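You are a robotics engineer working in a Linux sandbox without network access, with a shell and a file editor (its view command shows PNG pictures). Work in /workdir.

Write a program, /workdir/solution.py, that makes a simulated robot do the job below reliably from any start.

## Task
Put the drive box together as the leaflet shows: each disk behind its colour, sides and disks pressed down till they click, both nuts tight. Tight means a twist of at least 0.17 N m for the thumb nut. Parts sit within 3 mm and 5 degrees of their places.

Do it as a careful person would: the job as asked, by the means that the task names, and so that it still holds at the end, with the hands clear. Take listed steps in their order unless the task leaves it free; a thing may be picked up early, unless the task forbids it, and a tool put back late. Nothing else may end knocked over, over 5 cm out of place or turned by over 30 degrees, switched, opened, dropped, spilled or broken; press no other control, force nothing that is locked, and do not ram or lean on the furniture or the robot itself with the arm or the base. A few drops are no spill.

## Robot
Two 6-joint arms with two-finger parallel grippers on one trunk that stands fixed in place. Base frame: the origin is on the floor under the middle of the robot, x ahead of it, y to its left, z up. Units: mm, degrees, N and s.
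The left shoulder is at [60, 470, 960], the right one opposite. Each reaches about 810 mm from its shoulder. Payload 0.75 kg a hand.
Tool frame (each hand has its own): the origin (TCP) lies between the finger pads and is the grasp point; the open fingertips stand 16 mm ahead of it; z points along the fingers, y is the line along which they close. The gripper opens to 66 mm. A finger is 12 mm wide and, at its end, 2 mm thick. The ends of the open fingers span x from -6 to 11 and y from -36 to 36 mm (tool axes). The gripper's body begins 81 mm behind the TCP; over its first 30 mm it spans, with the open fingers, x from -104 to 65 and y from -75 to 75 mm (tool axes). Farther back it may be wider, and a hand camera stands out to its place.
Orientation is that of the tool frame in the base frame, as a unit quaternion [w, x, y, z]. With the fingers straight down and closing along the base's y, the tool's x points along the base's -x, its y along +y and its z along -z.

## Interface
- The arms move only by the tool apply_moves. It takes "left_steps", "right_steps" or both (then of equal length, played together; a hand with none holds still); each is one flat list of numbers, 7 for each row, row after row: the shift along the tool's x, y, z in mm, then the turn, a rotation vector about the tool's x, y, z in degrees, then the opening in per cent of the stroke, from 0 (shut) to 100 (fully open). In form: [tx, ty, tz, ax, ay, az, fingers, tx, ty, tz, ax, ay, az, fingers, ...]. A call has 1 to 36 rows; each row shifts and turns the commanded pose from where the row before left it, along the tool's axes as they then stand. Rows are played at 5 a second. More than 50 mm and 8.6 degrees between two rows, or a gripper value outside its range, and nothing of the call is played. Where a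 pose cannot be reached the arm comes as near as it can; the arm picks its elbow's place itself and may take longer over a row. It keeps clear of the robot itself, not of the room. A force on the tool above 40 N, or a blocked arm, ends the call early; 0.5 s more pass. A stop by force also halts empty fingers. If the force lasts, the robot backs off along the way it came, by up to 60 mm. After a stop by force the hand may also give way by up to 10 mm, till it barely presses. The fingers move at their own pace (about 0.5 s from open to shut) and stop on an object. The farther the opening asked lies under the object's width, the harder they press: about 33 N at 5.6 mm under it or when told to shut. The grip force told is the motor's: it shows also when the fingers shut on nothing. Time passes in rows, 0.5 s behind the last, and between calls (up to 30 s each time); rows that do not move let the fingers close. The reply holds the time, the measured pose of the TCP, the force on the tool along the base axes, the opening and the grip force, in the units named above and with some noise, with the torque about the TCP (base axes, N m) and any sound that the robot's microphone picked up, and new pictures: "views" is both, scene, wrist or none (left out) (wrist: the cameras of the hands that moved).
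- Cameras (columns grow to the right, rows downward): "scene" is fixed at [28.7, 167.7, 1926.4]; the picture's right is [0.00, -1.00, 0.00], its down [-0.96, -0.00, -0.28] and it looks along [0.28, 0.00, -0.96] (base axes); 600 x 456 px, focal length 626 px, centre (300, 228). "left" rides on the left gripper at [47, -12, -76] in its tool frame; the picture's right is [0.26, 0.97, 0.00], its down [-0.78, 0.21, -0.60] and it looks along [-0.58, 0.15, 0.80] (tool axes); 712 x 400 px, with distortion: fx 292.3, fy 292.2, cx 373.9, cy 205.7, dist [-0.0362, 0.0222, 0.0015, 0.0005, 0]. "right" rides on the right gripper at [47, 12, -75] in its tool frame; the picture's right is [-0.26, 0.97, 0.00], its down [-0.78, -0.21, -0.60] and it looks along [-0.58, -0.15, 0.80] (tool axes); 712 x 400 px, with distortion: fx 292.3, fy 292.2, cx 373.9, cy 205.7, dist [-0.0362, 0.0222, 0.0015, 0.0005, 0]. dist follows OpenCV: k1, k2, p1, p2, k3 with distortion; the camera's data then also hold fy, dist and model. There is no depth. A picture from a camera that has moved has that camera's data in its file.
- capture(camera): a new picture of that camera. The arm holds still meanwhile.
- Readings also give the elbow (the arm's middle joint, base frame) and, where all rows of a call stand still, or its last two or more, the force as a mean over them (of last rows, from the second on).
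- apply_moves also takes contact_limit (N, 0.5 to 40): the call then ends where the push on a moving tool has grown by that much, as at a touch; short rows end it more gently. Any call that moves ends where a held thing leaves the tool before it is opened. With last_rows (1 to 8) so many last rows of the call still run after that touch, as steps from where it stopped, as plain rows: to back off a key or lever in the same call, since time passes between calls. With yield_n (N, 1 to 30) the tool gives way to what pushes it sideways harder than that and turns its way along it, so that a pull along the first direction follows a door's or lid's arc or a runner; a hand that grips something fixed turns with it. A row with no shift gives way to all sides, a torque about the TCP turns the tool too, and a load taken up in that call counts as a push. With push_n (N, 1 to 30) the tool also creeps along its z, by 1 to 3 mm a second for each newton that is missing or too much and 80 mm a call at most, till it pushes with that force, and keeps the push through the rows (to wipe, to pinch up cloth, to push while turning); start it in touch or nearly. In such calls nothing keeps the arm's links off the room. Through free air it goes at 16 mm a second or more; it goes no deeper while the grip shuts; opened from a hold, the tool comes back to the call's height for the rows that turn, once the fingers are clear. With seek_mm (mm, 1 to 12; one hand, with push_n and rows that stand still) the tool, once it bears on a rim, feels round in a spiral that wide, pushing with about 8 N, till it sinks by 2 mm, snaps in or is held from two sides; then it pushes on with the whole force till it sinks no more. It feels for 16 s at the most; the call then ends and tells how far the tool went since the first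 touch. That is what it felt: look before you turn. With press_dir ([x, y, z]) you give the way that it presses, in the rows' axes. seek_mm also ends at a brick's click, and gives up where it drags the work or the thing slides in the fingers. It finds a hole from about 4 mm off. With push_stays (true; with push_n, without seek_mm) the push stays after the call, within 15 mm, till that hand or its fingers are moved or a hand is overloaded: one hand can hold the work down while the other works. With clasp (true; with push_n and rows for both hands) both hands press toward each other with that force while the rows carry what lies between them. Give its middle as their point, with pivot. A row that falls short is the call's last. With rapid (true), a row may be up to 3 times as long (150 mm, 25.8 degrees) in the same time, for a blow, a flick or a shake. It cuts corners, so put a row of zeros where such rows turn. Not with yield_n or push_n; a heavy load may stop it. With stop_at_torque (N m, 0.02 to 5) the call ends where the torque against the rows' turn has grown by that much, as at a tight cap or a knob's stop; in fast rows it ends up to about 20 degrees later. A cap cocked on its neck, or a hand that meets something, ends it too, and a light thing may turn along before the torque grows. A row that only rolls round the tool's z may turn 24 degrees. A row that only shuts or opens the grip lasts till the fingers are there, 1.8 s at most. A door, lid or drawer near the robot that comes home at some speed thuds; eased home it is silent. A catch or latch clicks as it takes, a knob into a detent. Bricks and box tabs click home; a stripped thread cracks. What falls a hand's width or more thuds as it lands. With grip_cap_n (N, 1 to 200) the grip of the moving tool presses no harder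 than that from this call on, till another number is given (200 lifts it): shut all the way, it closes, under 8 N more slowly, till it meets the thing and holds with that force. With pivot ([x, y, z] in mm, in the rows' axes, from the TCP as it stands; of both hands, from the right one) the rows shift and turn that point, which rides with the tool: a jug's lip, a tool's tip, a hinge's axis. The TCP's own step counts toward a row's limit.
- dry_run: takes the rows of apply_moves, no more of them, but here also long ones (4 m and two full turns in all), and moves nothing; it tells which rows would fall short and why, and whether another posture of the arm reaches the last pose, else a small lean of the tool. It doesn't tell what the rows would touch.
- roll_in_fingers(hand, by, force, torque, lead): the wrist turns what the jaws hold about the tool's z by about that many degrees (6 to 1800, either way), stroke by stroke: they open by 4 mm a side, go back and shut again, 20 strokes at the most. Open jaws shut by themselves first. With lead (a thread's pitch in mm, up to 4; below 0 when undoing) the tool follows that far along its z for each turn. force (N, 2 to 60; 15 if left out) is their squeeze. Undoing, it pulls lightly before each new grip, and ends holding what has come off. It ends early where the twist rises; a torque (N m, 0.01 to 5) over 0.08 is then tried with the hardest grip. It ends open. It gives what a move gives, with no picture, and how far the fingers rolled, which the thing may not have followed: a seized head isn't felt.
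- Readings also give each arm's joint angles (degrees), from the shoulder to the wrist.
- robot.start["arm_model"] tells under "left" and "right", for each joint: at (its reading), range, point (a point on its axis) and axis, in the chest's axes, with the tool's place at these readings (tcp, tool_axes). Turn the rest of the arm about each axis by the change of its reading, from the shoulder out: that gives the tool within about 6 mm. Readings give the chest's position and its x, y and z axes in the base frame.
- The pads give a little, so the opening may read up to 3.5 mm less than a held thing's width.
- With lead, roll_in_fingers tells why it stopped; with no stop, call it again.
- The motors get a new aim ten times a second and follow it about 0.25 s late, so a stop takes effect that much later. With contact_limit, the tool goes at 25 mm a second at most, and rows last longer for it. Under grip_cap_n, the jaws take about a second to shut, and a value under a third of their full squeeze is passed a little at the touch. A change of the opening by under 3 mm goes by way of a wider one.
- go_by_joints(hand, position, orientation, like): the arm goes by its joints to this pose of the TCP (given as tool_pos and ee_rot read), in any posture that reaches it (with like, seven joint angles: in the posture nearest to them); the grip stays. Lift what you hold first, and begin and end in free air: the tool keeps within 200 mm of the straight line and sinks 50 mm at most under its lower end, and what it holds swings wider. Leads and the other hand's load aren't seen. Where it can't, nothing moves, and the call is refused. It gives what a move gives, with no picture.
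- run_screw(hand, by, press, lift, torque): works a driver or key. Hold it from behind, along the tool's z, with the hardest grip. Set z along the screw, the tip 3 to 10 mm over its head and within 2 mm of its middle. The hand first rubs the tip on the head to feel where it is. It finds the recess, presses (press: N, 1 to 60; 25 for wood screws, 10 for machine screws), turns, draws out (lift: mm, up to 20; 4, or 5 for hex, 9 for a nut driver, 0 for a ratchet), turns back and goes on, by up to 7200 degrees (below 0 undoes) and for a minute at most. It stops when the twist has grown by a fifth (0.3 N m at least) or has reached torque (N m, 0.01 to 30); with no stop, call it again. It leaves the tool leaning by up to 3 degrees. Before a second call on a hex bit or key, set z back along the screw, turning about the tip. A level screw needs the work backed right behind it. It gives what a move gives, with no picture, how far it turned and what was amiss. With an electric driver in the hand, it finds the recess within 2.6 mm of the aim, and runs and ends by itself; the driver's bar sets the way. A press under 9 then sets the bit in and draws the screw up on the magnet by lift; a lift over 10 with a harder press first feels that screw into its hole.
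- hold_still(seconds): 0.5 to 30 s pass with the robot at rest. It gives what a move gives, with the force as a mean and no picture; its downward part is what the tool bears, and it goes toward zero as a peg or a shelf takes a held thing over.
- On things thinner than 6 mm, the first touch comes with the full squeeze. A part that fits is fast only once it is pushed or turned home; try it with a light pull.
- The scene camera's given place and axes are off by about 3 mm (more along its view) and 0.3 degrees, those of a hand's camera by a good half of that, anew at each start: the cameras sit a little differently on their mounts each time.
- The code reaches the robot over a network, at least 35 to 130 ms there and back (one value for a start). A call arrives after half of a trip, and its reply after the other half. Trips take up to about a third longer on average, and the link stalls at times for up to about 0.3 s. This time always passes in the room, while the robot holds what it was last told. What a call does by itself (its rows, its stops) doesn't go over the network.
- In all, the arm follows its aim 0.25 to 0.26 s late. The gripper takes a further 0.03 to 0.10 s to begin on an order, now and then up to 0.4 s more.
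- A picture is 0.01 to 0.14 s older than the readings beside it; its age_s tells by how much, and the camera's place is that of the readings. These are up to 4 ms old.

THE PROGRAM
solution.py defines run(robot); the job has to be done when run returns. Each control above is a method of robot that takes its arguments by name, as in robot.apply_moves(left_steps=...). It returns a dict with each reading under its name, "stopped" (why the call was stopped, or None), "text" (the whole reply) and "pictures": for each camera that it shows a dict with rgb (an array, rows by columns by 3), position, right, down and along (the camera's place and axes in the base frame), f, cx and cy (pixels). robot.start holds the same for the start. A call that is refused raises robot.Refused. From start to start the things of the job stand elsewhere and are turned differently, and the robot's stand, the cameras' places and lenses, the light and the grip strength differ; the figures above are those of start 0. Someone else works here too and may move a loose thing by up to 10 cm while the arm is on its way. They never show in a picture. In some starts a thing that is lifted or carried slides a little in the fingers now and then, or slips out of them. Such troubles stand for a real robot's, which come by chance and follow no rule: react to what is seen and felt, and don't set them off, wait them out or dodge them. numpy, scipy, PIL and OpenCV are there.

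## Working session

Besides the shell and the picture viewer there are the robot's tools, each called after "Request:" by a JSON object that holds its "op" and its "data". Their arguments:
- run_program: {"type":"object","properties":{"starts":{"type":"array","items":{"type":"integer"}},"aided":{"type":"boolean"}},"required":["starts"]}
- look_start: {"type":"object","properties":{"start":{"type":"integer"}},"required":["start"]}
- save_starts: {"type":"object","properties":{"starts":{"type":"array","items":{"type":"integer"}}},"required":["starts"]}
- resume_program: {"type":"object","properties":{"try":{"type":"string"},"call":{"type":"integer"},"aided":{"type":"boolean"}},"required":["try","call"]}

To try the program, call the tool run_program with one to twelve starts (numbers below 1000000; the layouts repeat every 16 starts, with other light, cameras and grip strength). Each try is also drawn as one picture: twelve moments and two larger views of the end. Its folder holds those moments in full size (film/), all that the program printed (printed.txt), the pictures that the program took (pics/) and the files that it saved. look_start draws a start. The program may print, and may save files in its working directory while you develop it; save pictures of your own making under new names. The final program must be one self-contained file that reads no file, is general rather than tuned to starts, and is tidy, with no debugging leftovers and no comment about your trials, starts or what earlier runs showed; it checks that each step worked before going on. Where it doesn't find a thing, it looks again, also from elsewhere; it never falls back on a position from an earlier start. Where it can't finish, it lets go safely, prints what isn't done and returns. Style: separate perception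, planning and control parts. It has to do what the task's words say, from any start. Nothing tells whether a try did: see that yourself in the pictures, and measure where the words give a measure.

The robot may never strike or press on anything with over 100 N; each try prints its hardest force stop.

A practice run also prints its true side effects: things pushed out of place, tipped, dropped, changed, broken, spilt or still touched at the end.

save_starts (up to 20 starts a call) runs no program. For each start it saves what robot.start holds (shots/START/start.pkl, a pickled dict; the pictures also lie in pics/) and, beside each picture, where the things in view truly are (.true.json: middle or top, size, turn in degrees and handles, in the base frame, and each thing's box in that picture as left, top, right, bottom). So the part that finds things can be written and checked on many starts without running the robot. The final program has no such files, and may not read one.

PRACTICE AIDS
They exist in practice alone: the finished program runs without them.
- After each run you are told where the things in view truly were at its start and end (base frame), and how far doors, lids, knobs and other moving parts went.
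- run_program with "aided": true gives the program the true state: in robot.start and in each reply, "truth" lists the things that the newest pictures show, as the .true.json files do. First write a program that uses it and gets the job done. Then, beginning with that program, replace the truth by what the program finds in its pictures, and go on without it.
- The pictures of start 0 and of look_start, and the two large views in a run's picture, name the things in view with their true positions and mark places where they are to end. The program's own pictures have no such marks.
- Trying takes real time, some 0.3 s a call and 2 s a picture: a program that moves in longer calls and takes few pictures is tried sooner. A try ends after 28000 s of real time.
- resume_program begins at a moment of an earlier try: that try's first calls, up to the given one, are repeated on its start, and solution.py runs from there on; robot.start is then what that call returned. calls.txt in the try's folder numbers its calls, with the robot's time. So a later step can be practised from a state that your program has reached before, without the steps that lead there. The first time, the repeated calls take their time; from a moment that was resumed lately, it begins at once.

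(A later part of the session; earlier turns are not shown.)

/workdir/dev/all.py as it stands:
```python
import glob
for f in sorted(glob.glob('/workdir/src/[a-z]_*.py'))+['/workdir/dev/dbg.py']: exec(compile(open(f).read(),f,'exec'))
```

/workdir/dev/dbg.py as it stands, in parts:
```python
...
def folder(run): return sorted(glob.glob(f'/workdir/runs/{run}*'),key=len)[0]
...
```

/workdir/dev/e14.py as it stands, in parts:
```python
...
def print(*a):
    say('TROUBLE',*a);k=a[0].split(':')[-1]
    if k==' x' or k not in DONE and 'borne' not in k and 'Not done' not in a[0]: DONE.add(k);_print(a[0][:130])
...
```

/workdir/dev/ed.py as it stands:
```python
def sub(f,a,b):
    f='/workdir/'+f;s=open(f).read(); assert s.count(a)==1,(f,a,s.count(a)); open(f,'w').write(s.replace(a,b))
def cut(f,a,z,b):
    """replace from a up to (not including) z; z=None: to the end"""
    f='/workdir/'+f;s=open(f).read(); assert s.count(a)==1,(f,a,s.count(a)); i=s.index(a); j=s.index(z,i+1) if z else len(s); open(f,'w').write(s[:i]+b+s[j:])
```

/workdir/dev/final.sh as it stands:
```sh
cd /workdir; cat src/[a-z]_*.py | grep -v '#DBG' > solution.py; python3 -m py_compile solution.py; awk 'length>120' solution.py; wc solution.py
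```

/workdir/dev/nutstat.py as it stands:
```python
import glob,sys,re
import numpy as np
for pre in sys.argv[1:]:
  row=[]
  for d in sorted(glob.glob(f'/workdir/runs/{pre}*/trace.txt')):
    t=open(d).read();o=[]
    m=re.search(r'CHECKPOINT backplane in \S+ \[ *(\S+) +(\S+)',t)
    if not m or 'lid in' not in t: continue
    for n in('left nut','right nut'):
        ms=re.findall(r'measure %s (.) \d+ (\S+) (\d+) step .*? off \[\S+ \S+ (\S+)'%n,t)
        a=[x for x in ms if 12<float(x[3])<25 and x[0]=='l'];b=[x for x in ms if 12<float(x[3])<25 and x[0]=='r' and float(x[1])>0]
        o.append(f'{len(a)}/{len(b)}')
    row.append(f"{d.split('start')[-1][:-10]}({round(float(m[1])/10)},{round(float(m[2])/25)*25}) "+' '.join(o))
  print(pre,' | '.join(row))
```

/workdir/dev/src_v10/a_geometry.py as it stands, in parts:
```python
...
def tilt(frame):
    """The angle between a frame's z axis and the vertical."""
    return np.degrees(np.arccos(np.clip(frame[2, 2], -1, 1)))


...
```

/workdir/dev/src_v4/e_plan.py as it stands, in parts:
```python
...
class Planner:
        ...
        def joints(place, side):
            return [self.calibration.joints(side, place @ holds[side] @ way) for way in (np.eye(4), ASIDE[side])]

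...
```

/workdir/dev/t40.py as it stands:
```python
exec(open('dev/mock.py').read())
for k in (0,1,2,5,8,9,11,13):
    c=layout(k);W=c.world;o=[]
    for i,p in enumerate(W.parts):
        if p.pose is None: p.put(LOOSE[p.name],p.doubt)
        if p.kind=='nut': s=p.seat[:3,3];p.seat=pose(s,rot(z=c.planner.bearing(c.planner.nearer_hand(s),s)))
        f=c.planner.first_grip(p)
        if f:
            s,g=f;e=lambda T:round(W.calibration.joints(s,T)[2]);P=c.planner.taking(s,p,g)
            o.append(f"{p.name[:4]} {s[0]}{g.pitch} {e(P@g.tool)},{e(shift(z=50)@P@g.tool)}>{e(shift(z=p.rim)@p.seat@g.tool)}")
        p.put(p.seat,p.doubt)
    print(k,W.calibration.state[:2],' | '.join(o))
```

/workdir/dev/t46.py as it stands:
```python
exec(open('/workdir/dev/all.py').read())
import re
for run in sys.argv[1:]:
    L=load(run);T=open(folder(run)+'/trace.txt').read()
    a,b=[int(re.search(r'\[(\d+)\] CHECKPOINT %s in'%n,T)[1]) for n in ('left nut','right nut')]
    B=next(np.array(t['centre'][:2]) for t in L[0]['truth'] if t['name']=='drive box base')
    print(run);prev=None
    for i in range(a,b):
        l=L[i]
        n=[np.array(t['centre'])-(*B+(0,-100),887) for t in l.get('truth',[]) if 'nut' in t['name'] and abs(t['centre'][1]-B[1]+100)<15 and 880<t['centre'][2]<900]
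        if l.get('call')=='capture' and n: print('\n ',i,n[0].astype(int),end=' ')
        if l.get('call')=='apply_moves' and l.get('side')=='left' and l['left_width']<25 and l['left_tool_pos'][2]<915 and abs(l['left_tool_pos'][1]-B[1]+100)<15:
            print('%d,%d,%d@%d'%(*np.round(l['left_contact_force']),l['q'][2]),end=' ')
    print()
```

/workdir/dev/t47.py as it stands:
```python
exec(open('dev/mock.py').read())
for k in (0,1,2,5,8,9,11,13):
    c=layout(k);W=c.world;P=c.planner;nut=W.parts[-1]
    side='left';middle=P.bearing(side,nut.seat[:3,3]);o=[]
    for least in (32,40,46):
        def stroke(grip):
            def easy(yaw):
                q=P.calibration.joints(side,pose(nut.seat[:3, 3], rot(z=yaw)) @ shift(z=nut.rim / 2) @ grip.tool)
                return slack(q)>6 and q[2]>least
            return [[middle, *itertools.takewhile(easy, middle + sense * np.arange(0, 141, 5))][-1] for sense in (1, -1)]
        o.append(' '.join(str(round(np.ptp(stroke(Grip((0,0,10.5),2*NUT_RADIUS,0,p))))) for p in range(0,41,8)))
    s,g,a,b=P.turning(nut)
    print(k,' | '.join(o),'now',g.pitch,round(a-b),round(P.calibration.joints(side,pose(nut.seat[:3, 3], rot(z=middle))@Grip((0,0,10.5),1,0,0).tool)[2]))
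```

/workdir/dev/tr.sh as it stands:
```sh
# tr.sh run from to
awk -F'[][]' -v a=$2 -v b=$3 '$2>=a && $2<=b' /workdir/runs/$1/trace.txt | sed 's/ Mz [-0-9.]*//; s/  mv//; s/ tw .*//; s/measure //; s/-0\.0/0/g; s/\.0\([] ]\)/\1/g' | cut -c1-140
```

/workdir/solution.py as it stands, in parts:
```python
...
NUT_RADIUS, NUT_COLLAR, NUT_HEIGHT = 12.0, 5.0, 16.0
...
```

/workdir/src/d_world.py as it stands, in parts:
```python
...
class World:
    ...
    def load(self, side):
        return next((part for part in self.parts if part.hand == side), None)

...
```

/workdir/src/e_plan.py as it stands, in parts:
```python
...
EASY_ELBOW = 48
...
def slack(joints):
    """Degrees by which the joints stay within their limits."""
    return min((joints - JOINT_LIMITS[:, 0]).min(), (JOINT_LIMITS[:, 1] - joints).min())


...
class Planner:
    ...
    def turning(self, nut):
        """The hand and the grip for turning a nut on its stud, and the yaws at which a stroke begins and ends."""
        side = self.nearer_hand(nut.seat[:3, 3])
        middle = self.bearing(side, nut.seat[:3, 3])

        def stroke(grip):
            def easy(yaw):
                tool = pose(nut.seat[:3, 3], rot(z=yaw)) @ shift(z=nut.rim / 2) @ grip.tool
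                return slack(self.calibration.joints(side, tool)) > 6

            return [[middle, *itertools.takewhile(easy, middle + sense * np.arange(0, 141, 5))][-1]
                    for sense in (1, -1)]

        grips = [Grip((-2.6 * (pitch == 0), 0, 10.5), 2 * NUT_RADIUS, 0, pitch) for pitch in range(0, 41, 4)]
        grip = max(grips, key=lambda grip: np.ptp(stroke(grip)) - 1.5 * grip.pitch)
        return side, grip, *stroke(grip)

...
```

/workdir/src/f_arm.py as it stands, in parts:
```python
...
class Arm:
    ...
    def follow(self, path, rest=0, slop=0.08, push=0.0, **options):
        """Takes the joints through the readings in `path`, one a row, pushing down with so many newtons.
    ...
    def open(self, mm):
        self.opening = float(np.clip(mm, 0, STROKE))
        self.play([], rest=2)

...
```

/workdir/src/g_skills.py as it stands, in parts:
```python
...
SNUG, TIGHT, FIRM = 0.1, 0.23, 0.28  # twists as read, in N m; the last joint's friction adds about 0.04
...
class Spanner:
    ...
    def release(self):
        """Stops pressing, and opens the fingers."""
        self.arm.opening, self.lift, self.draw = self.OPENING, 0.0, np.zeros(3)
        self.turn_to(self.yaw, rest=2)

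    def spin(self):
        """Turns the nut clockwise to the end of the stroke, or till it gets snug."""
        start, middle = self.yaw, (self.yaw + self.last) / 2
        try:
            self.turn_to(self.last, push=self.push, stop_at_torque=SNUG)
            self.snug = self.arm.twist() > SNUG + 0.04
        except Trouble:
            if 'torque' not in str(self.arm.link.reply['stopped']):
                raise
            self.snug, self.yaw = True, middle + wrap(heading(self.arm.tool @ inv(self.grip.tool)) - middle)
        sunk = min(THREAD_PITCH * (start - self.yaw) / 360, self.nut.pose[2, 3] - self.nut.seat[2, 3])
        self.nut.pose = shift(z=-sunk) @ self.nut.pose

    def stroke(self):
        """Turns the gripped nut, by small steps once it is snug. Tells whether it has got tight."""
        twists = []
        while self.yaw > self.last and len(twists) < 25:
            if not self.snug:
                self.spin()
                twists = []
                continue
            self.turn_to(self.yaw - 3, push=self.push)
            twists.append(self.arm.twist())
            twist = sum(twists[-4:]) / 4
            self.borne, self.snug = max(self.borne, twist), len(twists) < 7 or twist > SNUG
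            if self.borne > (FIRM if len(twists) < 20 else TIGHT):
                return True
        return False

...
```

Request:
{"op": "resume_program", "data": {"try": "046_start722", "call": 648, "aided": true}}

```text
start 722: the program ran to its end; ended at 1558 s after 170 calls; force stops 1, the hardest at 40 N; side effects: none; picture: runs/050_start722/film.png
truly, at the start (base frame, mm): backplane board middle [350.0, 125.0, 764.0], turned -90.0 degrees; fan cassette middle [430.0, -161.0, 802.0], turned -90.0 degrees; dust filter middle [430.0, -101.0, 802.0], turned -90.0 degrees; controller card middle [430.0, -47.0, 802.0], turned -90.0 degrees; drive box lid middle [524.0, 484.0, 761.0], turned -105.0 degrees; front side panel middle [465.0, 327.0, 807.0], turned 0.0 degrees; rear side panel middle [465.0, 278.0, 807.0], turned 0.0 degrees; red disk drive middle [550.0, -119.0, 805.0], turned -90.0 degrees; yellow disk drive middle [550.0, -35.0, 805.0], turned -90.0 degrees; green disk drive middle [550.0, -161.0, 805.0], turned -90.0 degrees; blue disk drive middle [550.0, -77.0, 805.0], turned -90.0 degrees; thumb nut middle [332.0, -61.0, 760.0], turned -56.0 degrees; thumb nut middle [333.0, -134.0, 760.0], turned 150.0 degrees; drive box base middle [470.0, 125.0, 821.0], turned -90.0 degrees; blue job board middle [455.0, 125.0, 762.0], turned -90.0 degrees; drive box leaflet middle [767.0, 58.0, 873.0], turned -95.0 degrees
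truly, at the end (base frame, mm): fan cassette middle [469.0, 47.0, 824.0], turned -90.0 degrees; drive box lid middle [468.0, 124.0, 887.0], turned 90.0 degrees; front side panel middle [433.0, 124.0, 821.0], turned -90.0 degrees; rear side panel middle [504.0, 124.0, 821.0], turned -90.0 degrees; thumb nut middle [469.0, 224.0, 887.0], turned -50.0 degrees; thumb nut middle [468.0, 24.0, 887.0], turned 125.0 degrees
42 470 25 892 -1.5 | 48 470 25 892 -0.9 | 54 470 25 892 -0.5 | 60 470 25 891 -0.2 | 66 470 25 891 0.5 | 72 470 25 891 0.2 | 78 470 25 890 -1.4 | 84 470 25 890 0.2 | 92 470 25 890 2.0 | 98 470 24 889 -0.2 | 104 470 24 889 -0.3 | 110 469 24 889 0.3 | 116 468 24 889 -0.3 | 122 468 24 888 0.3 | 128 468 24 888 -0.5 | 134 469 24 888 -0.5 | right nut, try 1: the left arm was stopped: stopped in row 1 (left hand): the force on the tool passed its limit at 40 N (the readings are from after the stop); the commanded pose is now the measured one
151 469 24 887 -1.3 | The right nut has borne a twist read as 0.30 N m.
```

```bash
cd /workdir; n=$(grep "passed its limit" runs/050_start722/trace.txt | head -1 | sed 's/\[\([0-9]*\)\].*/\1/'); sh dev/tr.sh 050_start722 $((n-12)) $((n+3)) | cut -c1-100; python3 - $n <<'E'
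exec(open('/workdir/dev/all.py').read())
L=load('050_start722');n=int(sys.argv[1])
for k in range(n-6,n+1): print(k,L[k]['call'],L[k]['args'] if L[k]['call']=='apply_moves' else '',L[k].get('left_joint angles'),L[k].get('aim'),L[k].get('left_mean force'))
E
```

```text
[771] l tip [-4.3 -103.1 131.4] w 38.5 F [16 -13 1]
[772] l tip [-0.4 -100.5 133.1] w 38.5 F [-8 12 -2]
[774] right nut l 774 0.95 96 step [0.6 0.6 0.1 0 0 0] off [-0.2 -1.7 1.4 -0.1 0.1 0] ([0.4 1 -1] 0)
[775] l tip [-0.2 -100.6 133.3] w 22 F [-9 14 0]
[776] l tip [-1 -101.7 132.2] w 21.2 F [-14 14 14]
[777] l tip [-3.7 -103.7 131.1] w 38.5 F [16 -13 0]
[778] l tip [0.4 -101.2 133.9] w 38.5 F [-9 14 -2]
[780] right nut l 780 0.98 96 step [-0.2 -0.3 0 0 0 0] off [-0.5 -2 1.1 -0.1 0.1 0] ([1.8 1 -0.6] 0)
[781] l tip [1.1 -100.3 133] w 21.2 F [2 -5 6]
[782] l tip [-1.8 -103.3 132.5] w 21.2 F [-14 13 14]
[783] STOPPED stopped in row 1 (left hand): the force on the tool passed its limit at 40 N (the read
[783] l tip [-0.4 -103 130.2] w 32 F [-6 5 0]
[784] l tip [-0.4 -103.1 130] w 35.6 F [12 -9 5]
[785] l tip [-1.7 -102.2 177] w 36 F [15 -12 1]
[786] r tip [-166.8 -596.2 261.9] w 65.9 F [0 -1 -1]
777 apply_moves {} [41.6, 55.6, 0.0, 33.5, 18.6, 85.4, -72.0] [-41.45  52.68  34.2  -18.78  84.68  72.17] [14.32, -12.38, 0.66]
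778 apply_moves {} [53.7, 55.6, 0.0, 32.9, -19.1, 85.7, 71.3] [-53.85  54.8   32.99  19.64  85.28 -71.8 ] [-8.55, 11.67, -1.16]
779 go_by_joints  [53.7, 55.6, 0.0, 33.0, -19.1, 85.6, 71.4] None None
780 capture  None None None
781 apply_moves {} [53.8, 55.6, 0.0, 33.2, -19.5, 85.5, 71.9] [-53.85  54.8   32.99  19.64  85.28 -71.8 ] [3.0, -4.42, 4.5]
782 apply_moves {'stop_at_torque': 0.1} [41.4, 57.6, 0.0, 29.2, 18.5, 88.2, -71.6] [-40.64  58.69  28.8  -18.26  87.82  72.13] None
783 apply_moves {} [41.3, 58.1, 0.0, 28.7, 18.6, 88.3, -71.9] None None
```

```bash
cd /workdir; cat > /tmp/e.py <<'E'
exec(open('/workdir/dev/ed.py').read())
f='src/g_skills.py'
cut(f,'        """Stops pressing, and opens the fingers."""','    def spin(','''        """Stops pressing, and then opens the fingers."""
        self.lift, self.draw = 0.0, np.zeros(3)
        self.arm.follow([self.arm.joints], rest=1)
        self.arm.open(self.OPENING)

''')
f='src/e_plan.py'
sub(f,'''                return slack(self.calibration.joints(side, tool)) > 6
''','''                joints = self.calibration.joints(side, tool)
                return slack(joints) > 6 and (not grip.pitch or joints[2] > EASY_ELBOW - 8)
''')
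E
python3 /tmp/e.py; python3 dev/t47.py | sed 's/ .*now/ now/' | tr '\n' ';'; echo; python3 dev/t40.py | sed 's/.*| cont/cont/; s/| lid.*//'; sh dev/mk.sh full; cp -r src dev/src_v11
```

```text
0 now 0 280 73;1 now 0 280 35;2 now 28 130 11;5 now 40 110 11;8 now 28 130 11;9 now 0 280 38;11 now 0 280 54;13 now 0 280 58;
cont l0 66,62>78 | filt l10 60,55>105 | fan r40 97,95>11 
cont l20 41,33>71 | filt r40 107,105>11 | fan r60 125,125>61 
cont l40 48,44>78 | filt r40 101,99>11 | fan r70 121,122>58 
cont l45 39,35>72 | filt r65 102,103>11 | fan r50 111,111>26 
cont l25 45,38>66 | filt r40 81,79>11 | fan r70 105,106>11 
cont l15 48,42>68 | filt l35 44,39>107 | fan r60 110,110>11 
cont l15 48,42>76 | filt l35 34,26>115 | fan r40 125,122>53 
cont l0 52,46>64 | filt l15 51,46>98 | fan r45 94,93>11 
```

```bash
cd /workdir; python3 - <<'E'
exec(open('/workdir/dev/ed.py').read())
sub('src/e_plan.py',"2 * NUT_RADIUS, 0, pitch) for pitch in range(0, 41, 4)]\n        grip = max(","2 * NUT_RADIUS, 0, pitch) for pitch in range(0, 37, 4)]\n        grip = max(")
E
sh dev/mk.sh full; rm -r dev/src_v11; cp -r src dev/src_v11; wc -l solution.py
```

```text
2627 solution.py
```

Request:
{"op": "run_program", "data": {"starts": [725,720,728,711,741,745], "aided": true}}

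```text
start 725: the program ran to its end; ended at 1920 s after 1164 calls; force stops 0; side effects: none; picture: runs/051_start725/film.png
truly, at the start (base frame, mm): backplane board middle [400.0, 125.0, 764.0], turned -90.0 degrees; fan cassette middle [480.0, -161.0, 802.0], turned -90.0 degrees; dust filter middle [480.0, -101.0, 802.0], turned -90.0 degrees; controller card middle [480.0, -47.0, 802.0], turned -90.0 degrees; drive box lid middle [536.0, 484.0, 761.0], turned 57.0 degrees; front side panel middle [515.0, 327.0, 807.0], turned 0.0 degrees; rear side panel middle [515.0, 278.0, 807.0], turned 0.0 degrees; red disk drive middle [600.0, -119.0, 805.0], turned -90.0 degrees; yellow disk drive middle [600.0, -35.0, 805.0], turned -90.0 degrees; green disk drive middle [600.0, -161.0, 805.0], turned -90.0 degrees; blue disk drive middle [600.0, -77.0, 805.0], turned -90.0 degrees; thumb nut middle [390.0, -50.0, 760.0], turned -90.0 degrees; thumb nut middle [406.0, -117.0, 760.0], turned -175.0 degrees; drive box base middle [520.0, 125.0, 821.0], turned -90.0 degrees; blue job board middle [505.0, 125.0, 762.0], turned -90.0 degrees
truly, at the end (base frame, mm): fan cassette middle [520.0, 44.0, 824.0], turned -89.0 degrees; controller card middle [519.0, 68.0, 824.0], turned -89.0 degrees; drive box lid middle [518.0, 120.0, 887.0], turned -89.0 degrees; front side panel middle [483.0, 119.0, 821.0], turned -89.0 degrees; rear side panel middle [554.0, 120.0, 821.0], turned -89.0 degrees; thumb nut middle [520.0, 20.0, 887.0], turned -173.0 degrees; thumb nut middle [517.0, 220.0, 887.0], turned 127.0 degrees
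front panel, try 1: the left arm was stopped: stopped in row 8 (left hand): the held thing left the tool; the commanded pose is now the measured one
The left nut has borne a twist read as 0.30 N m.
The right nut has borne a twist read as 0.29 N m.
The drive box is put together.

start 720: the program ran to its end; ended at 1387 s after 738 calls; force stops 0; side effects: none; picture: runs/051_start720/film.png
truly, at the start (base frame, mm): backplane board middle [300.0, 225.0, 764.0], turned -90.0 degrees; fan cassette middle [380.0, -61.0, 802.0], turned -90.0 degrees; dust filter middle [380.0, -1.0, 802.0], turned -90.0 degrees; controller card middle [380.0, 53.0, 802.0], turned -90.0 degrees; drive box lid middle [415.0, 505.0, 762.0], turned 0.0 degrees; front side panel middle [415.0, 427.0, 807.0], turned 0.0 degrees; rear side panel middle [415.0, 378.0, 807.0], turned 0.0 degrees; red disk drive middle [500.0, -19.0, 805.0], turned -90.0 degrees; yellow disk drive middle [500.0, 65.0, 805.0], turned -90.0 degrees; green disk drive middle [500.0, -61.0, 805.0], turned -90.0 degrees; blue disk drive middle [500.0, 23.0, 805.0], turned -90.0 degrees; thumb nut middle [310.0, 68.0, 760.0], turned -86.0 degrees; thumb nut middle [290.0, -20.0, 760.0], turned -90.0 degrees; drive box base middle [420.0, 225.0, 821.0], turned -90.0 degrees; blue job board middle [405.0, 225.0, 762.0], turned -90.0 degrees; drive box leaflet middle [706.0, 116.0, 873.0], turned -85.0 degrees
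truly, at the end (base frame, mm): fan cassette middle [420.0, 149.0, 824.0], turned -90.0 degrees; drive box lid middle [420.0, 225.0, 887.0], turned -90.0 degrees; front side panel middle [384.0, 225.0, 821.0], turned -90.0 degrees; rear side panel middle [455.0, 225.0, 821.0], turned -90.0 degrees; thumb nut middle [420.0, 325.0, 887.0], turned -110.0 degrees; thumb nut middle [420.0, 125.0, 887.0], turned -121.0 degrees; drive box base middle [420.0, 225.0, 821.0], turned -90.0 degrees; blue job board middle [405.0, 225.0, 762.0], turned -90.0 degrees
lid, try 1: the left arm was stopped: stopped in row 10 (left hand): the held thing left the tool; the commanded pose is now the measured one
The left nut has borne a twist read as 0.29 N m.
The right nut has borne a twist read as 0.30 N m.
The drive box is put together.

start 728: the program ran to its end; ended at 1565 s after 875 calls; force stops 0; side effects: none; picture: runs/051_start728/film.png
truly, at the start (base frame, mm): backplane board middle [400.0, 175.0, 764.0], turned -90.0 degrees; fan cassette middle [480.0, -111.0, 802.0], turned -90.0 degrees; dust filter middle [480.0, -51.0, 802.0], turned -90.0 degrees; controller card middle [480.0, 3.0, 802.0], turned -90.0 degrees; drive box lid middle [522.0, 543.0, 760.0], turned -75.0 degrees; front side panel middle [515.0, 377.0, 807.0], turned 0.0 degrees; rear side panel middle [515.0, 328.0, 807.0], turned 0.0 degrees; red disk drive middle [600.0, -69.0, 805.0], turned -90.0 degrees; yellow disk drive middle [600.0, 15.0, 805.0], turned -90.0 degrees; green disk drive middle [600.0, -111.0, 805.0], turned -90.0 degrees; blue disk drive middle [600.0, -27.0, 805.0], turned -90.0 degrees; thumb nut middle [390.0, 0.0, 760.0], turned -90.0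 degrees; thumb nut middle [383.0, -84.0, 760.0], turned 16.0 degrees; drive box base middle [520.0, 175.0, 821.0], turned -90.0 degrees; blue job board middle [505.0, 175.0, 762.0], turned -90.0 degrees
truly, at the end (base frame, mm): fan cassette middle [521.0, 98.0, 824.0], turned -89.0 degrees; drive box lid middle [520.0, 173.0, 887.0], turned -89.0 degrees; front side panel middle [484.0, 173.0, 821.0], turned -89.0 degrees; rear side panel middle [555.0, 174.0, 821.0], turned -89.0 degrees; thumb nut middle [518.0, 274.0, 887.0], turned -107.0 degrees; thumb nut middle [521.0, 74.0, 887.0], turned 21.0 degrees
The left nut has borne a twist read as 0.29 N m.
The right nut has borne a twist read as 0.34 N m.
The drive box is put together.

start 711: the program ran to its end; ended at 1483 s after 823 calls; force stops 0; side effects: none; picture: runs/051_start711/film.png
truly, at the start (base frame, mm): backplane board middle [350.0, 125.0, 764.0], turned -90.0 degrees; fan cassette middle [430.0, -161.0, 802.0], turned -90.0 degrees; dust filter middle [430.0, -101.0, 802.0], turned -90.0 degrees; controller card middle [430.0, -47.0, 802.0], turned -90.0 degrees; drive box lid middle [440.0, 428.0, 762.0], turned 5.0 degrees; front side panel middle [465.0, 327.0, 807.0], turned 0.0 degrees; rear side panel middle [465.0, 278.0, 807.0], turned 0.0 degrees; red disk drive middle [550.0, -119.0, 805.0], turned -90.0 degrees; yellow disk drive middle [550.0, -35.0, 805.0], turned -90.0 degrees; green disk drive middle [550.0, -161.0, 805.0], turned -90.0 degrees; blue disk drive middle [550.0, -77.0, 805.0], turned -90.0 degrees; thumb nut middle [352.0, -43.0, 760.0], turned 175.0 degrees; thumb nut middle [340.0, -120.0, 760.0], turned -90.0 degrees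; drive box base middle [470.0, 125.0, 821.0], turned -90.0 degrees; blue job board middle [455.0, 125.0, 762.0], turned -90.0 degrees
truly, at the end (base frame, mm): drive box lid middle [470.0, 123.0, 887.0], turned -90.0 degrees; front side panel middle [434.0, 124.0, 821.0], turned -90.0 degrees; thumb nut middle [469.0, 224.0, 887.0], turned 103.0 degrees; thumb nut middle [470.0, 24.0, 887.0], turned -120.0 degrees
The left nut has borne a twist read as 0.30 N m.
The right nut has borne a twist read as 0.29 N m.
The drive box is put together.

start 741: the program ran to its end; ended at 1759 s after 1061 calls; force stops 0; side effects: none; picture: runs/051_start741/film.png
truly, at the start (base frame, mm): backplane board middle [400.0, 125.0, 764.0], turned -90.0 degrees; fan cassette middle [480.0, -161.0, 802.0], turned -90.0 degrees; dust filter middle [480.0, -101.0, 802.0], turned -90.0 degrees; controller card middle [480.0, -47.0, 802.0], turned -90.0 degrees; drive box lid middle [536.0, 484.0, 761.0], turned 57.0 degrees; front side panel middle [515.0, 327.0, 807.0], turned 0.0 degrees; rear side panel middle [515.0, 278.0, 807.0], turned 0.0 degrees; red disk drive middle [600.0, -119.0, 805.0], turned -90.0 degrees; yellow disk drive middle [600.0, -35.0, 805.0], turned -90.0 degrees; green disk drive middle [600.0, -161.0, 805.0], turned -90.0 degrees; blue disk drive middle [600.0, -77.0, 805.0], turned -90.0 degrees; thumb nut middle [390.0, -50.0, 760.0], turned -90.0 degrees; thumb nut middle [406.0, -117.0, 760.0], turned -175.0 degrees; drive box base middle [520.0, 125.0, 821.0], turned -90.0 degrees; blue job board middle [505.0, 125.0, 762.0], turned -90.0 degrees
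truly, at the end (base frame, mm): fan cassette middle [516.0, 45.0, 824.0], turned -90.0 degrees; drive box lid middle [516.0, 121.0, 887.0], turned -90.0 degrees; front side panel middle [481.0, 121.0, 821.0], turned -90.0 degrees; rear side panel middle [551.0, 120.0, 821.0], turned -90.0 degrees; thumb nut middle [516.0, 221.0, 887.0], turned -91.0 degrees; thumb nut middle [516.0, 21.0, 887.0], turned 82.0 degrees
The left nut has borne a twist read as 0.29 N m.
The right nut has borne a twist read as 0.30 N m.
The drive box is put together.

start 745: the program ran to its end; ended at 1452 s after 793 calls; force stops 0; side effects: none; picture: runs/051_start745/film.png
truly, at the start (base frame, mm): backplane board middle [350.0, 175.0, 764.0], turned -90.0 degrees; fan cassette middle [430.0, -111.0, 802.0], turned -90.0 degrees; dust filter middle [430.0, -51.0, 802.0], turned -90.0 degrees; controller card middle [430.0, 3.0, 802.0], turned -90.0 degrees; drive box lid middle [434.0, 545.0, 759.0], turned -20.0 degrees; front side panel middle [465.0, 377.0, 807.0], turned 0.0 degrees; rear side panel middle [465.0, 328.0, 807.0], turned 0.0 degrees; red disk drive middle [550.0, -69.0, 805.0], turned -90.0 degrees; yellow disk drive middle [550.0, 15.0, 805.0], turned -90.0 degrees; green disk drive middle [550.0, -111.0, 805.0], turned -90.0 degrees; blue disk drive middle [550.0, -27.0, 805.0], turned -90.0 degrees; thumb nut middle [340.0, 0.0, 760.0], turned -90.0 degrees; thumb nut middle [354.0, -66.0, 760.0], turned 29.0 degrees; drive box base middle [470.0, 175.0, 821.0], turned -90.0 degrees; blue job board middle [455.0, 175.0, 762.0], turned -90.0 degrees; blue staff t-shirt middle [677.0, -316.0, 784.0], its own corners (two of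 the hem, then the upper outer ends) [[583.0, -323.0, 743.0], [687.0, -297.0, 742.0], [596.0, -444.0, 752.0], [608.0, -256.0, 741.0]], the middle of its top edge [787.0, -347.0, 745.0], 12% lying open
truly, at the end (base frame, mm): drive box lid middle [468.0, 174.0, 887.0], turned -91.0 degrees; front side panel middle [434.0, 174.0, 821.0], turned -91.0 degrees
blue disk, try 1: the blue disk sticks in its slot
The left nut has borne a twist read as 0.28 N m.
The right nut has borne a twist read as 0.29 N m.
The drive box is put together.
```

```bash
cd /workdir; for r in runs/051_*; do echo -n "$r: "; grep "CHECKPOINT" $r/trace.txt | sed 's/^\[\([0-9]*\)\].*\[\(.*\)\]/\1 \2/' | awk 'NR==1{x=$2;y=$3;a=$5} NR>1{printf "%d(%.0f %.0f) ",$1,$2-x,$3-y}'; echo; done; python3 dev/t46.py 051_start741 051_start725 | awk '{print $1,$2,$3,$4,$5}' | sed 's/\] .*/]/' | tr '\n' ' '; echo; python3 dev/nutstat.py 051 | cut -c1-200; grep "sticks" runs/051_start745/trace.txt
```

```text
runs/051_start711: 98(-0 0) 128(0 -0) 181(0 1) 227(0 1) 268(0 1) 338(0 1) 377(0 1) 421(0 1) 469(0 1) 507(-0 0) 651(-0 1) 821(-0 -0) 
runs/051_start720: 92(-0 0) 126(1 0) 165(1 1) 200(1 1) 243(1 1) 280(1 1) 317(1 1) 352(1 1) 398(1 1) 473(1 1) 608(0 2) 736(0 1) 
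runs/051_start725: 99(-0 -0) 180(0 0) 232(0 0) 296(0 0) 361(0 0) 431(0 -0) 472(0 -0) 528(0 -0) 577(0 -1) 613(-1 -0) 760(-1 -0) 1162(-2 -5) 
runs/051_start728: 115(-0 -0) 147(1 -0) 198(1 1) 241(1 1) 288(0 1) 359(0 0) 404(0 0) 461(0 1) 516(0 0) 552(0 -0) 691(-0 1) 873(-0 -1) 
runs/051_start741: 101(-0 -0) 134(-0 -0) 209(0 1) 271(0 1) 340(0 1) 410(0 0) 452(0 0) 504(0 1) 550(0 0) 597(-0 0) 739(-1 0) 1059(-4 -5) 
runs/051_start745: 101(-0 -0) 133(0 -1) 185(1 1) 225(0 0) 268(0 0) 335(0 0) 369(1 0) 408(0 0) 461(0 0) 495(0 0) 651(0 1) 791(-1 -0) 
051_start741     2,-1,3@68 -3,2,1@68 -3,2,4@69 -2,1,9@69  770 [0 0 5] 777 [-2 -1 5] 784 [-4 -1 5] 793 [-4 -1 4] 800 [-3 -1 4] 807 [-3 -2 4] 814 [-3 -2 4] 823 [-3 -2 4] 832 [-3 -2 3] 841 [-3 -2 3] 848 [-3 -2 3] 858 [-3 -2 3] 868 [-3 -2 3] 876 [-3 -2 2] 883 [-3 -3 2] 891 [-3 -3 2] 899 [-3 -3 2] 906 [-3 -3 2] 913 [-3 -3 1] 920 [-3 -3 1] 927 [-3 -3 1] 934 [-4 -3 1] 941 [-5 -4 1] 950 [-5 -4 0] 960 [-5 -4 0] 990 [-5 -4 0] 1021 [-5 -4 0] 1054 [-4 -4 0] 1057 [-4 -4 0] 051_start725     -11,9,-1@40 1,0,-4@40 1,-2,7@41 0,1,7@41  800 [0 0 5] 807 [0 0 5] 816 [0 0 5] 825 [0 0 5] 833 [0 0 4] 840 [0 0 4] 847 [ 0 -1 4] 855 [ 0 -1 4] 862 [ 0 -1 4] 869 [ 0 -1 3] 877 [-1 -1 3] 885 [-1 -1 3] 893 [-1 -1 3] 900 [-1 -1 3] 907 [-1 -1 2] 914 [-1 -2 2] 921 [-1 -2 2] 928 [-1 -2 2] 935 [ 0 -2 2] 942 [ 0 -2 1] 949 [-1 -2 1] 957 [-1 -2 1] 964 [-1 -2 1] 971 [-2 -3 1] 978 [-2 -3 0] 1002 [-2 -3 0] 1032 [-1 -3 0] 1071 [-1 -4 0] 1105 [ 0 -4 0] 1138 [ 0 -5 0] 1157 [ 0 -5 0] 1160 [ 0 -5 0] 
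051 711(47,125) 1/0 1/1 | 720(42,225) 1/0 1/0 | 725(53,125) 1/0 1/0 | 728(52,175) 1/1 1/0 | 741(53,125) 1/0 1/0 | 745(47,175) 2/2 1/0
[303] TROUBLE blue disk try 1: the blue disk sticks in its slot
```

```bash
cd /workdir; for r in "051_start725 975 1156" "051_start741 948 1052" "046_start725 900 1100" "046_start405 900 1100"; do set -- $r; echo $1; awk -F'[][]' -v a=$2 -v b=$3 '$2>=a && $2<=b' runs/$1/trace.txt | grep " mv l" | sed 's/.* w \([0-9.]*\) .* tw \([-0-9.]*\) g \([0-9.]*\)/\1 \2 \3/' | awk '{if($1<25){printf "%d ",$2*100;g=$3;o=0} else if(!o){printf "(g%d)| ",g;o=1}}' | cut -c1-700; echo; done; sh dev/tr.sh 051_start745 294 312 | grep -v see | cut -c1-130
```

```text
051_start725
(g0)| 5 -7 13 22 19 23 6 3 2 5 24 30 12 24 12 13 3 8 0 -2 (g23)| -8 -4 19 27 21 21 26 18 20 21 8 7 3 6 -5 21 30 23 24 18 15 9 13 15 -2 (g22)| 3 6 11 7 -5 -7 -10 -14 -10 5 27 40 11 7 14 6 13 16 8 9 2 -17 -13 -16 -1 5 21 28 23 22 23 23 27 -17 (g23)| 13 21 17 16 15 9 7 8 1 -11 5 3 1 1 -1 -10 11 -5 15 32 19 24 33 21 14 -1 1 -1 -15 (g23)| -6 2 23 26 21 18 15 22 30 16 13 13 14 -3 2 27 25 20 19 25 13 16 16 7 8 1 -6 (g23)| 5 -10 21 26 19 24 32 25 21 36 -1 (g22)| 

051_start741
(g0)| 3 17 0 (g33)| -3 -21 -11 1 5 11 9 7 5 21 25 4 6 7 7 5 -4 15 13 14 6 5 -1 -9 -22 (g32)| -4 -2 27 35 24 20 7 15 24 12 6 7 6 -4 6 0 21 33 25 23 16 17 0 -20 (g33)| 7 28 12 17 7 0 4 0 1 24 35 25 21 14 12 12 7 7 -9 34 34 31 24 0 (g32)| 

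046_start725
-3 -1 (g23)| -8 -10 26 33 34 34 (g22)| 2 0 -9 -9 -2 -6 -7 -15 -10 -10 -7 -6 -6 -4 -3 -5 2 (g23)| 9 -1 1 4 -11 -8 -5 -14 -5 -5 -2 3 -1 -3 -4 -2 2 (g23)| 9 -3 3 2 -5 -2 -1 -1 1 -2 -3 2 2 7 0 1 10 (g23)| -12 -11 0 -6 -1 -2 -1 -3 3 5 3 1 6 4 6 6 10 (g22)| 

046_start405
15 14 18 21 12 9 3 -5 2 -7 0 3 -2 18 20 9 24 32 16 19 14 15 10 18 14 (g33)| 2 7 22 13 13 12 10 6 6 5 30 10 32 21 22 16 24 23 14 8 8 0 -22 -10 -1 18 30 34 34 (g32)| 4 5 4 7 5 3 4 2 -4 -1 1 -5 -2 -3 1 (g33)| 14 10 3 10 11 15 12 13 17 21 28 26 25 28 2 (g33)| 11 1 4 2 8 4 11 12 13 10 18 19 21 18 22 8 (g32)| 8 16 6 7 7 13 10 16 18 13 18 14 17 18 19 13 (g33)| 

[295] blue disk r 294 0.89 129 step [0.2 0.8 -0.1 0.4 -0.2 -0.2] off [0.3 1.1 137.1 0.3 0 0.2] ([-0.3 0.2 0.1] 0)
[295] blue disk l 295 0.69 128 step [-0.3 -0.8 0.1 -0.3 0.1 0.1] off [0 0.3 137.2 0 0.1 0.3] ([-0.1 0.7 0] 0)
[296] l [-0.6 0.1 110.7 0.3 0.1 0.1] w 8.8 F [15 -10 2]
[298] blue disk r 297 0.86 114 step [0.1 0.2 0 0.1 0 0] off [-0.5 0.3 110.7 0.4 0.1 0.1] ([0.4 0 0.5] 0)
[298] blue disk l 298 0.68 128 step [-0.1 -0.3 0 -0.1 0 0] off [-0.6 0 110.7 0.2 0.1 0.1] ([0.5 0.2 0.5] 0)
[299] l [-0.6 0 103.8 0.2 0.1 0.2] w 8.8 F [15 -10 1]
[300] l [-0.4 0.6 103.6 0.3 0.1 0.2] w 8.8 F [-6 5 0]
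[301] l [0 0 93.8 0.1 0 0.1] w 8.8 F [13 -9 2]
[302] l [0 0 86.6 0.1 0.1 0.1] w 8.8 F [7 -6 0]
[303] l [1 -1 73.5 0 -0.3 0] w 8.8 F [3 -2 3]
[303] TROUBLE blue disk try 1: the blue disk sticks in its slot
[304] l [1 -1 73.3 0 -0.3 0] w 8.8 F [2 -1 3]
[305] l [1.1 -0.5 114.5 0 -0.4 0.2] w 8.8 F [-11 8 0]
[306] r tip [-100.5 -109.9 249] w 66 F [-1 -4 0]
[307] l [-0.6 -0.2 136.4 0.1 0 0.2] w 8.8 F [-12 9 1]
[308] r tip [-101.8 -112.3 248.4] w 66 F [7 13 3]
[310] blue disk r 309 0.87 132 step [-0.4 0.4 -0.1 0.2 0.1 0] off [-0.9 -0.1 136.3 0.2 0 0.1] ([-0.1 0.2 -0.1] 0)
[310] blue disk l 310 0.68 129 step [0.1 -0.2 0.1 -0.1 0 0] off [-0.7 -0.2 136.4 0.1 0 0.2] ([-0.3 0.3 -0.2] 0)
[311] l [-0.6 -0.6 110.7 0.1 0.2 0] w 8.8 F [15 -10 2]
```

```bash
cd /workdir; cat > dev/t48.py <<'E'
exec(open('/workdir/dev/all.py').read())
import re
for run in sys.argv[1:]:
    L=load(run);T=open(folder(run)+'/trace.txt').read()
    c=[int(re.search(r'\[(\d+)\] CHECKPOINT %s in'%n,T)[1]) for n in ('lid','left nut','right nut')]
    B=next(np.array(t['centre'][:2]) for t in L[0]['truth'] if t['name']=='drive box base')
    for a,b,y in ((c[0],c[1],100),(c[1],c[2],-100)):
        o=[f"{i}:{t['yaw']:.0f}" for i in range(a,b) if L[i].get('call')=='capture' for t in L[i].get('truth',[]) if 'nut' in t['name'] and abs(t['centre'][1]-B[1]-y)<15 and 880<t['centre'][2]<895]
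        print(run,y,o[0],len(o),*o[-9:])
    print(re.findall(r'\[(\d+)\] SOUND (.*)',T)[7:])
E
python3 dev/t48.py 051_start725 051_start741 051_start728 051_start711 051_start720 046_start405;  sh dev/tr.sh 051_start741 988 1020 | cut -c1-80
```

```text
051_start725 100 655:176 11 674:-13 683:78 691:167 699:-102 709:-13 718:69 728:150 755:126 758:126
051_start725 -100 800:-66 32 971:18 978:-72 1002:-128 1032:-135 1071:-146 1105:-172 1138:-173 1157:-173 1160:-173
[]
051_start741 100 641:-50 11 660:124 668:-146 677:-57 685:33 694:125 703:-145 712:-56 734:-91 737:-91
051_start741 -100 770:174 29 927:153 934:63 941:-28 950:-117 960:154 990:98 1021:85 1054:82 1057:82
[]
051_start728 100 598:-47 11 615:129 625:-141 633:-52 641:38 649:129 658:-142 666:-51 686:-108 689:-108
051_start728 -100 737:64 19 812:143 819:7 826:-128 833:97 840:-38 847:-173 854:53 868:21 871:21
[]
051_start711 100 552:159 11 570:-39 579:40 587:122 596:-150 605:-60 614:30 626:121 646:102 649:102
051_start711 -100 683:-70 19 755:46 763:-90 770:136 777:0 784:-134 791:91 799:-44 816:-120 819:-120
[]
051_start720 100 518:-78 11 534:85 542:176 551:-95 559:-5 567:85 575:175 584:-94 603:-110 606:-110
051_start720 -100 638:-66 11 656:109 664:-162 672:-73 680:18 689:107 698:-162 708:-72 731:-121 734:-121
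[]
046_start405 100 650:-56 10 659:32 667:123 675:-147 684:-58 693:25 701:107 709:-172 726:-98 729:-98
046_start405 -100 777:145 22 861:11 867:-112 873:142 879:10 885:-113 893:141 928:57 965:32 968:32
[]
[988] l tip [-1.3 -102.1 131.3] w 38 F [-8 12 0]
[990] right nut l 990 0.88 78 step [0.5 0.3 0.2 0 0 0] off [-1.3 -6.3 0.5 0 0.2 
[991] l tip [-2.1 -104.9 135.3] w 38 F [4 -4 1]
[992] l tip [-2.3 -104.1 135.9] w 38 F [-7 9 -2]
[993] l tip [-0.4 -104.6 134.5] w 38 F [6 -8 1]
[994] l tip [-0.1 -103 134.2] w 22.8 F [-3 2 0]
[995] STOPPED stopped in row 4 (left hand): the torque grew by the amount asked;
[995] l tip [-3.7 -103.8 133.2] w 21.4 F [-3 6 -1]
[996] l tip [-3.2 -104.1 132.7] w 21.4 F [-4 2 14]
[997] l tip [-3.1 -104.1 132.7] w 21.8 F [6 -9 8]
[998] l tip [-3.2 -104.1 132.3] w 22.1 F [5 -8 8]
[999] l tip [-3.4 -104.1 131.9] w 22.4 F [6 -9 8]
[1000] l tip [-3 -104.4 131.3] w 22.4 F [1 -5 14]
[1001] l tip [-2.9 -104.5 131.2] w 22.4 F [-2 -2 15]
[1002] l tip [-2.9 -104.5 131.2] w 22.8 F [-3 -2 16]
[1003] l tip [-3.1 -104.5 131.1] w 22.8 F [-3 2 16]
[1004] l tip [-3.4 -104.6 131.2] w 22.8 F [-5 4 13]
[1005] l tip [-3.5 -104.7 131.3] w 22.8 F [-7 3 12]
[1006] l tip [-3.6 -104.6 131.3] w 22.8 F [-8 5 10]
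[1007] STOPPED stopped in row 5 (left hand): the torque grew by the amount asked
[1007] l tip [-2.5 -107.9 131.6] w 21.4 F [6 -3 5]
[1008] l tip [-2.9 -107.8 131.7] w 21.4 F [-3 -1 5]
[1009] l tip [-2.8 -108 131.6] w 21.4 F [-8 2 15]
[1010] l tip [-3.1 -107.9 131.6] w 21.4 F [-10 3 14]
[1011] l tip [-3.5 -107.4 131.6] w 21.8 F [-10 4 15]
[1012] l tip [-3.8 -106.9 131.6] w 22.1 F [-12 6 14]
[1013] l tip [-3.9 -106.7 131.3] w 22.4 F [-12 7 14]
[1014] l tip [-4.1 -106.2 131.2] w 22.4 F [-13 8 15]
[1015] l tip [-4.2 -105.5 131.1] w 22.8 F [-11 6 14]
[1016] l tip [-3.9 -105.1 131.1] w 22.8 F [-14 9 16]
[1017] l tip [-4.1 -105 131.3] w 22.8 F [11 -7 4]
[1018] l tip [-4.8 -106.3 131.8] w 37.6 F [10 -6 2]
[1019] l tip [-2.2 -99.9 131.6] w 38 F [-8 11 0]
```

```bash
cd /workdir; cat > dev/t49.py <<'E'
exec(open('/workdir/dev/all.py').read())
import re
for run in sys.argv[1:]:
    L=load(run);T=open(folder(run)+'/trace.txt').read()
    try: c=[int(re.search(r'\[(\d+)\] CHECKPOINT %s in'%n,T)[1]) for n in ('lid','left nut','right nut')]
    except TypeError: continue
    B=next(np.array(t['centre'][:2]) for t in L[0]['truth'] if t['name']=='drive box base')
    out=[]
    for a,b,y in ((c[0],c[1],100),(c[1],c[2],-100)):
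        o=[(i,t['yaw']) for i in range(a,b) if L[i].get('call')=='capture' for t in L[i].get('truth',[]) if 'nut' in t['name'] and abs(t['centre'][1]-B[1]-y)<15 and 880<t['centre'][2]<895]
        d=(-np.diff([v for _,v in o])+20)%360-20
        i0=o[-3][0]
        rows=[(l['left_joint angles'][-1],np.dot(l['left_moment'],l['tool'][:3,2])/l['tool'][2,2],l['left_grip_force'],tilt(l['tool'])) for l in L[i0:b] if 'tool' in l and l['side']=='left' and l['left_width']<25][1:-1]
        out.append(f'total {d.sum():.0f} p{180-rows[-1][3]:.0f} g{rows[-1][2]:.0f} '+' '.join(f'{rows[-1][0]-r[0]:.0f}:{r[1]*100:.0f}' for r in rows[-9:]))
    print(run[-3:],' || '.join(out))
E
python3 dev/t49.py $(cd runs; ls -d 051_* 046_*)
```

```text
405 total 2202 p0 g33 -14:19 -11:22 -8:23 -6:27 -3:29 0:30 || total 2273 p40 g33 -57:14 -50:8 -42:8 -36:0 -9:-10 -6:-1 -4:18 -2:30 0:34
708 total 2193 p0 g33 -14:13 -12:20 -9:27 -6:29 -3:28 0:27 || total 2208 p28 g33 -20:13 -19:21 -16:23 -14:20 -11:19 -9:27 -6:28 -3:27 0:31
711 total 2217 p0 g33 -20:18 -18:22 -14:21 -12:24 -8:21 -6:28 -3:32 0:29 || total 2218 p23 g33 -35:16 -32:18 -29:9 -26:1 -23:1 -9:4 -5:5 -3:25 0:39
713 total 2208 p0 g23 -9:15 -5:20 -3:31 0:30 || total 2213 p0 g22 -23:15 -20:12 -17:21 -15:19 -12:22 -9:25 -6:24 -3:26 0:30
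715 total 2199 p0 g33 -20:10 -17:18 -14:15 -12:23 -8:21 -6:24 -4:32 0:22 || total 2199 p0 g33 -20:16 -17:20 -14:22 -12:27 -9:27 -6:28 -3:28 0:31
717 total 2200 p0 g34 -23:15 -20:21 -17:20 -14:20 -11:22 -9:24 -6:27 -3:25 0:30 || total 2215 p0 g33 -10:-16 -8:15 -6:26 -3:32 0:35
721 total 2214 p0 g33 -11:6 -8:14 -6:24 -3:27 0:30 || total 2212 p0 g33 -17:16 -14:18 -11:24 -9:24 -6:27 -3:28 0:29
722 total 2202 p0 g33 -17:18 -14:23 -11:22 -9:23 -6:23 -3:28 0:34 || total 2203 p19 g33 -26:16 -22:12 -18:21 -15:18 -11:22 -8:28 -4:29 0:30
725 total 2209 p0 g23 -20:17 -17:18 -14:18 -11:20 -8:22 -6:24 -3:26 0:32 || total 2210 p40 g23 -5:26 -3:33 0:34
728 total 2198 p0 g33 -23:15 -20:16 -17:19 -14:22 -11:24 -9:22 -6:26 -2:27 0:33 || total 2209 p20 g33 -26:20 -22:18 -19:23 -15:27 -11:25 -7:29 -4:25 0:28
711 total 2217 p0 g33 -23:10 -20:21 -17:18 -14:23 -12:19 -8:26 -6:32 -3:30 0:32 || total 2210 p27 g33 -29:21 -24:22 -19:22 -14:26 -9:28 -6:34 0:28
720 total 2192 p0 g27 -22:4 -20:13 -17:15 -14:16 -11:22 -8:23 -5:22 -3:32 0:38 || total 2215 p0 g27 -23:21 -20:18 -17:22 -14:24 -11:23 -8:25 -5:30 -2:32 0:34
725 total 2210 p0 g23 -33:19 -29:11 -26:7 -23:6 -20:5 -8:26 -6:29 -3:32 0:32 || total 2267 p35 g23 -34:21 -30:26 -25:19 -20:24 -17:32 -10:25 -5:21 0:36
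728 total 2221 p0 g33 -23:15 -20:15 -17:20 -14:22 -11:20 -8:26 -6:27 -3:30 0:33 || total 2203 p28 g33 -9:35 -6:36 -3:31 0:32
741 total 2201 p0 g33 -23:17 -20:18 -17:22 -14:27 -11:24 -8:24 -6:29 -3:31 0:33 || total 2252 p35 g33 -61:14 -55:12 -49:12 -44:7 -38:7 -9:34 -6:34 -3:31 0:24
745 total 2245 p0 g24 -14:20 -12:26 -9:25 -6:24 -3:29 0:31 || total 2197 p0 g24 -23:12 -20:17 -18:20 -15:18 -12:22 -9:27 -6:23 -3:31 0:33
```

```bash
cd /workdir; python3 - <<'E'
exec(open('/workdir/dev/ed.py').read())
f='src/g_skills.py'
sub(f,'''        """Turns the gripped nut, by small steps once it is snug. Tells whether it has got tight."""''','''        """Turns the gripped nut, by small steps once it is snug. Tells whether it has got tight: it has borne a firm
        twist, or enough of one before the fingers slipped over its corners."""''')
sub(f,"(FIRM if len(twists) < 20 else TIGHT)","(FIRM if self.snug and len(twists) < 20 else TIGHT)")
E
sh dev/final.sh; cp -r src dev/src_v12; cp solution.py dev/final_v12.py; python3 -m pyflakes solution.py 2>&1 | head -5; python3 - <<'E'
import re,collections
s=open('/workdir/solution.py').read()
names=re.findall(r'def (\w+)',s)+re.findall(r'\b([A-Z][A-Z_]{2,})\b',s)
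c=collections.Counter(re.findall(r'\w+',s));print([n for n in set(names) if c[n]<2])
E
grep -n "DBG\|truth\|pickle\|[^.]open(" solution.py; sed -n 1,25p solution.py
```

```text
  2535  15307 129416 solution.py
python3.13: No module named pyflakes
['INTER_LINEAR', 'INTER_NEAREST', 'LINE_AA']
1864:    def open(self, mm):
import contextlib
import itertools

import cv2
import numpy as np
from scipy.spatial import ConvexHull, KDTree
from scipy.spatial.transform import Rotation


# =====================================================================================================
# Geometry: poses are 4 x 4 matrices, lengths are in mm and angles in degrees
# =====================================================================================================

def rot(x=0.0, y=0.0, z=0.0):
    """Rotation matrix of a rotation vector."""
    return cv2.Rodrigues(np.radians([float(x), float(y), float(z)]))[0]


def rotvec(matrix):
    return np.degrees(Rotation.from_matrix(matrix[:3, :3]).as_rotvec())


def pose(place=(0, 0, 0), axes=None):
    out = np.eye(4)
    out[:3, 3] = place
```

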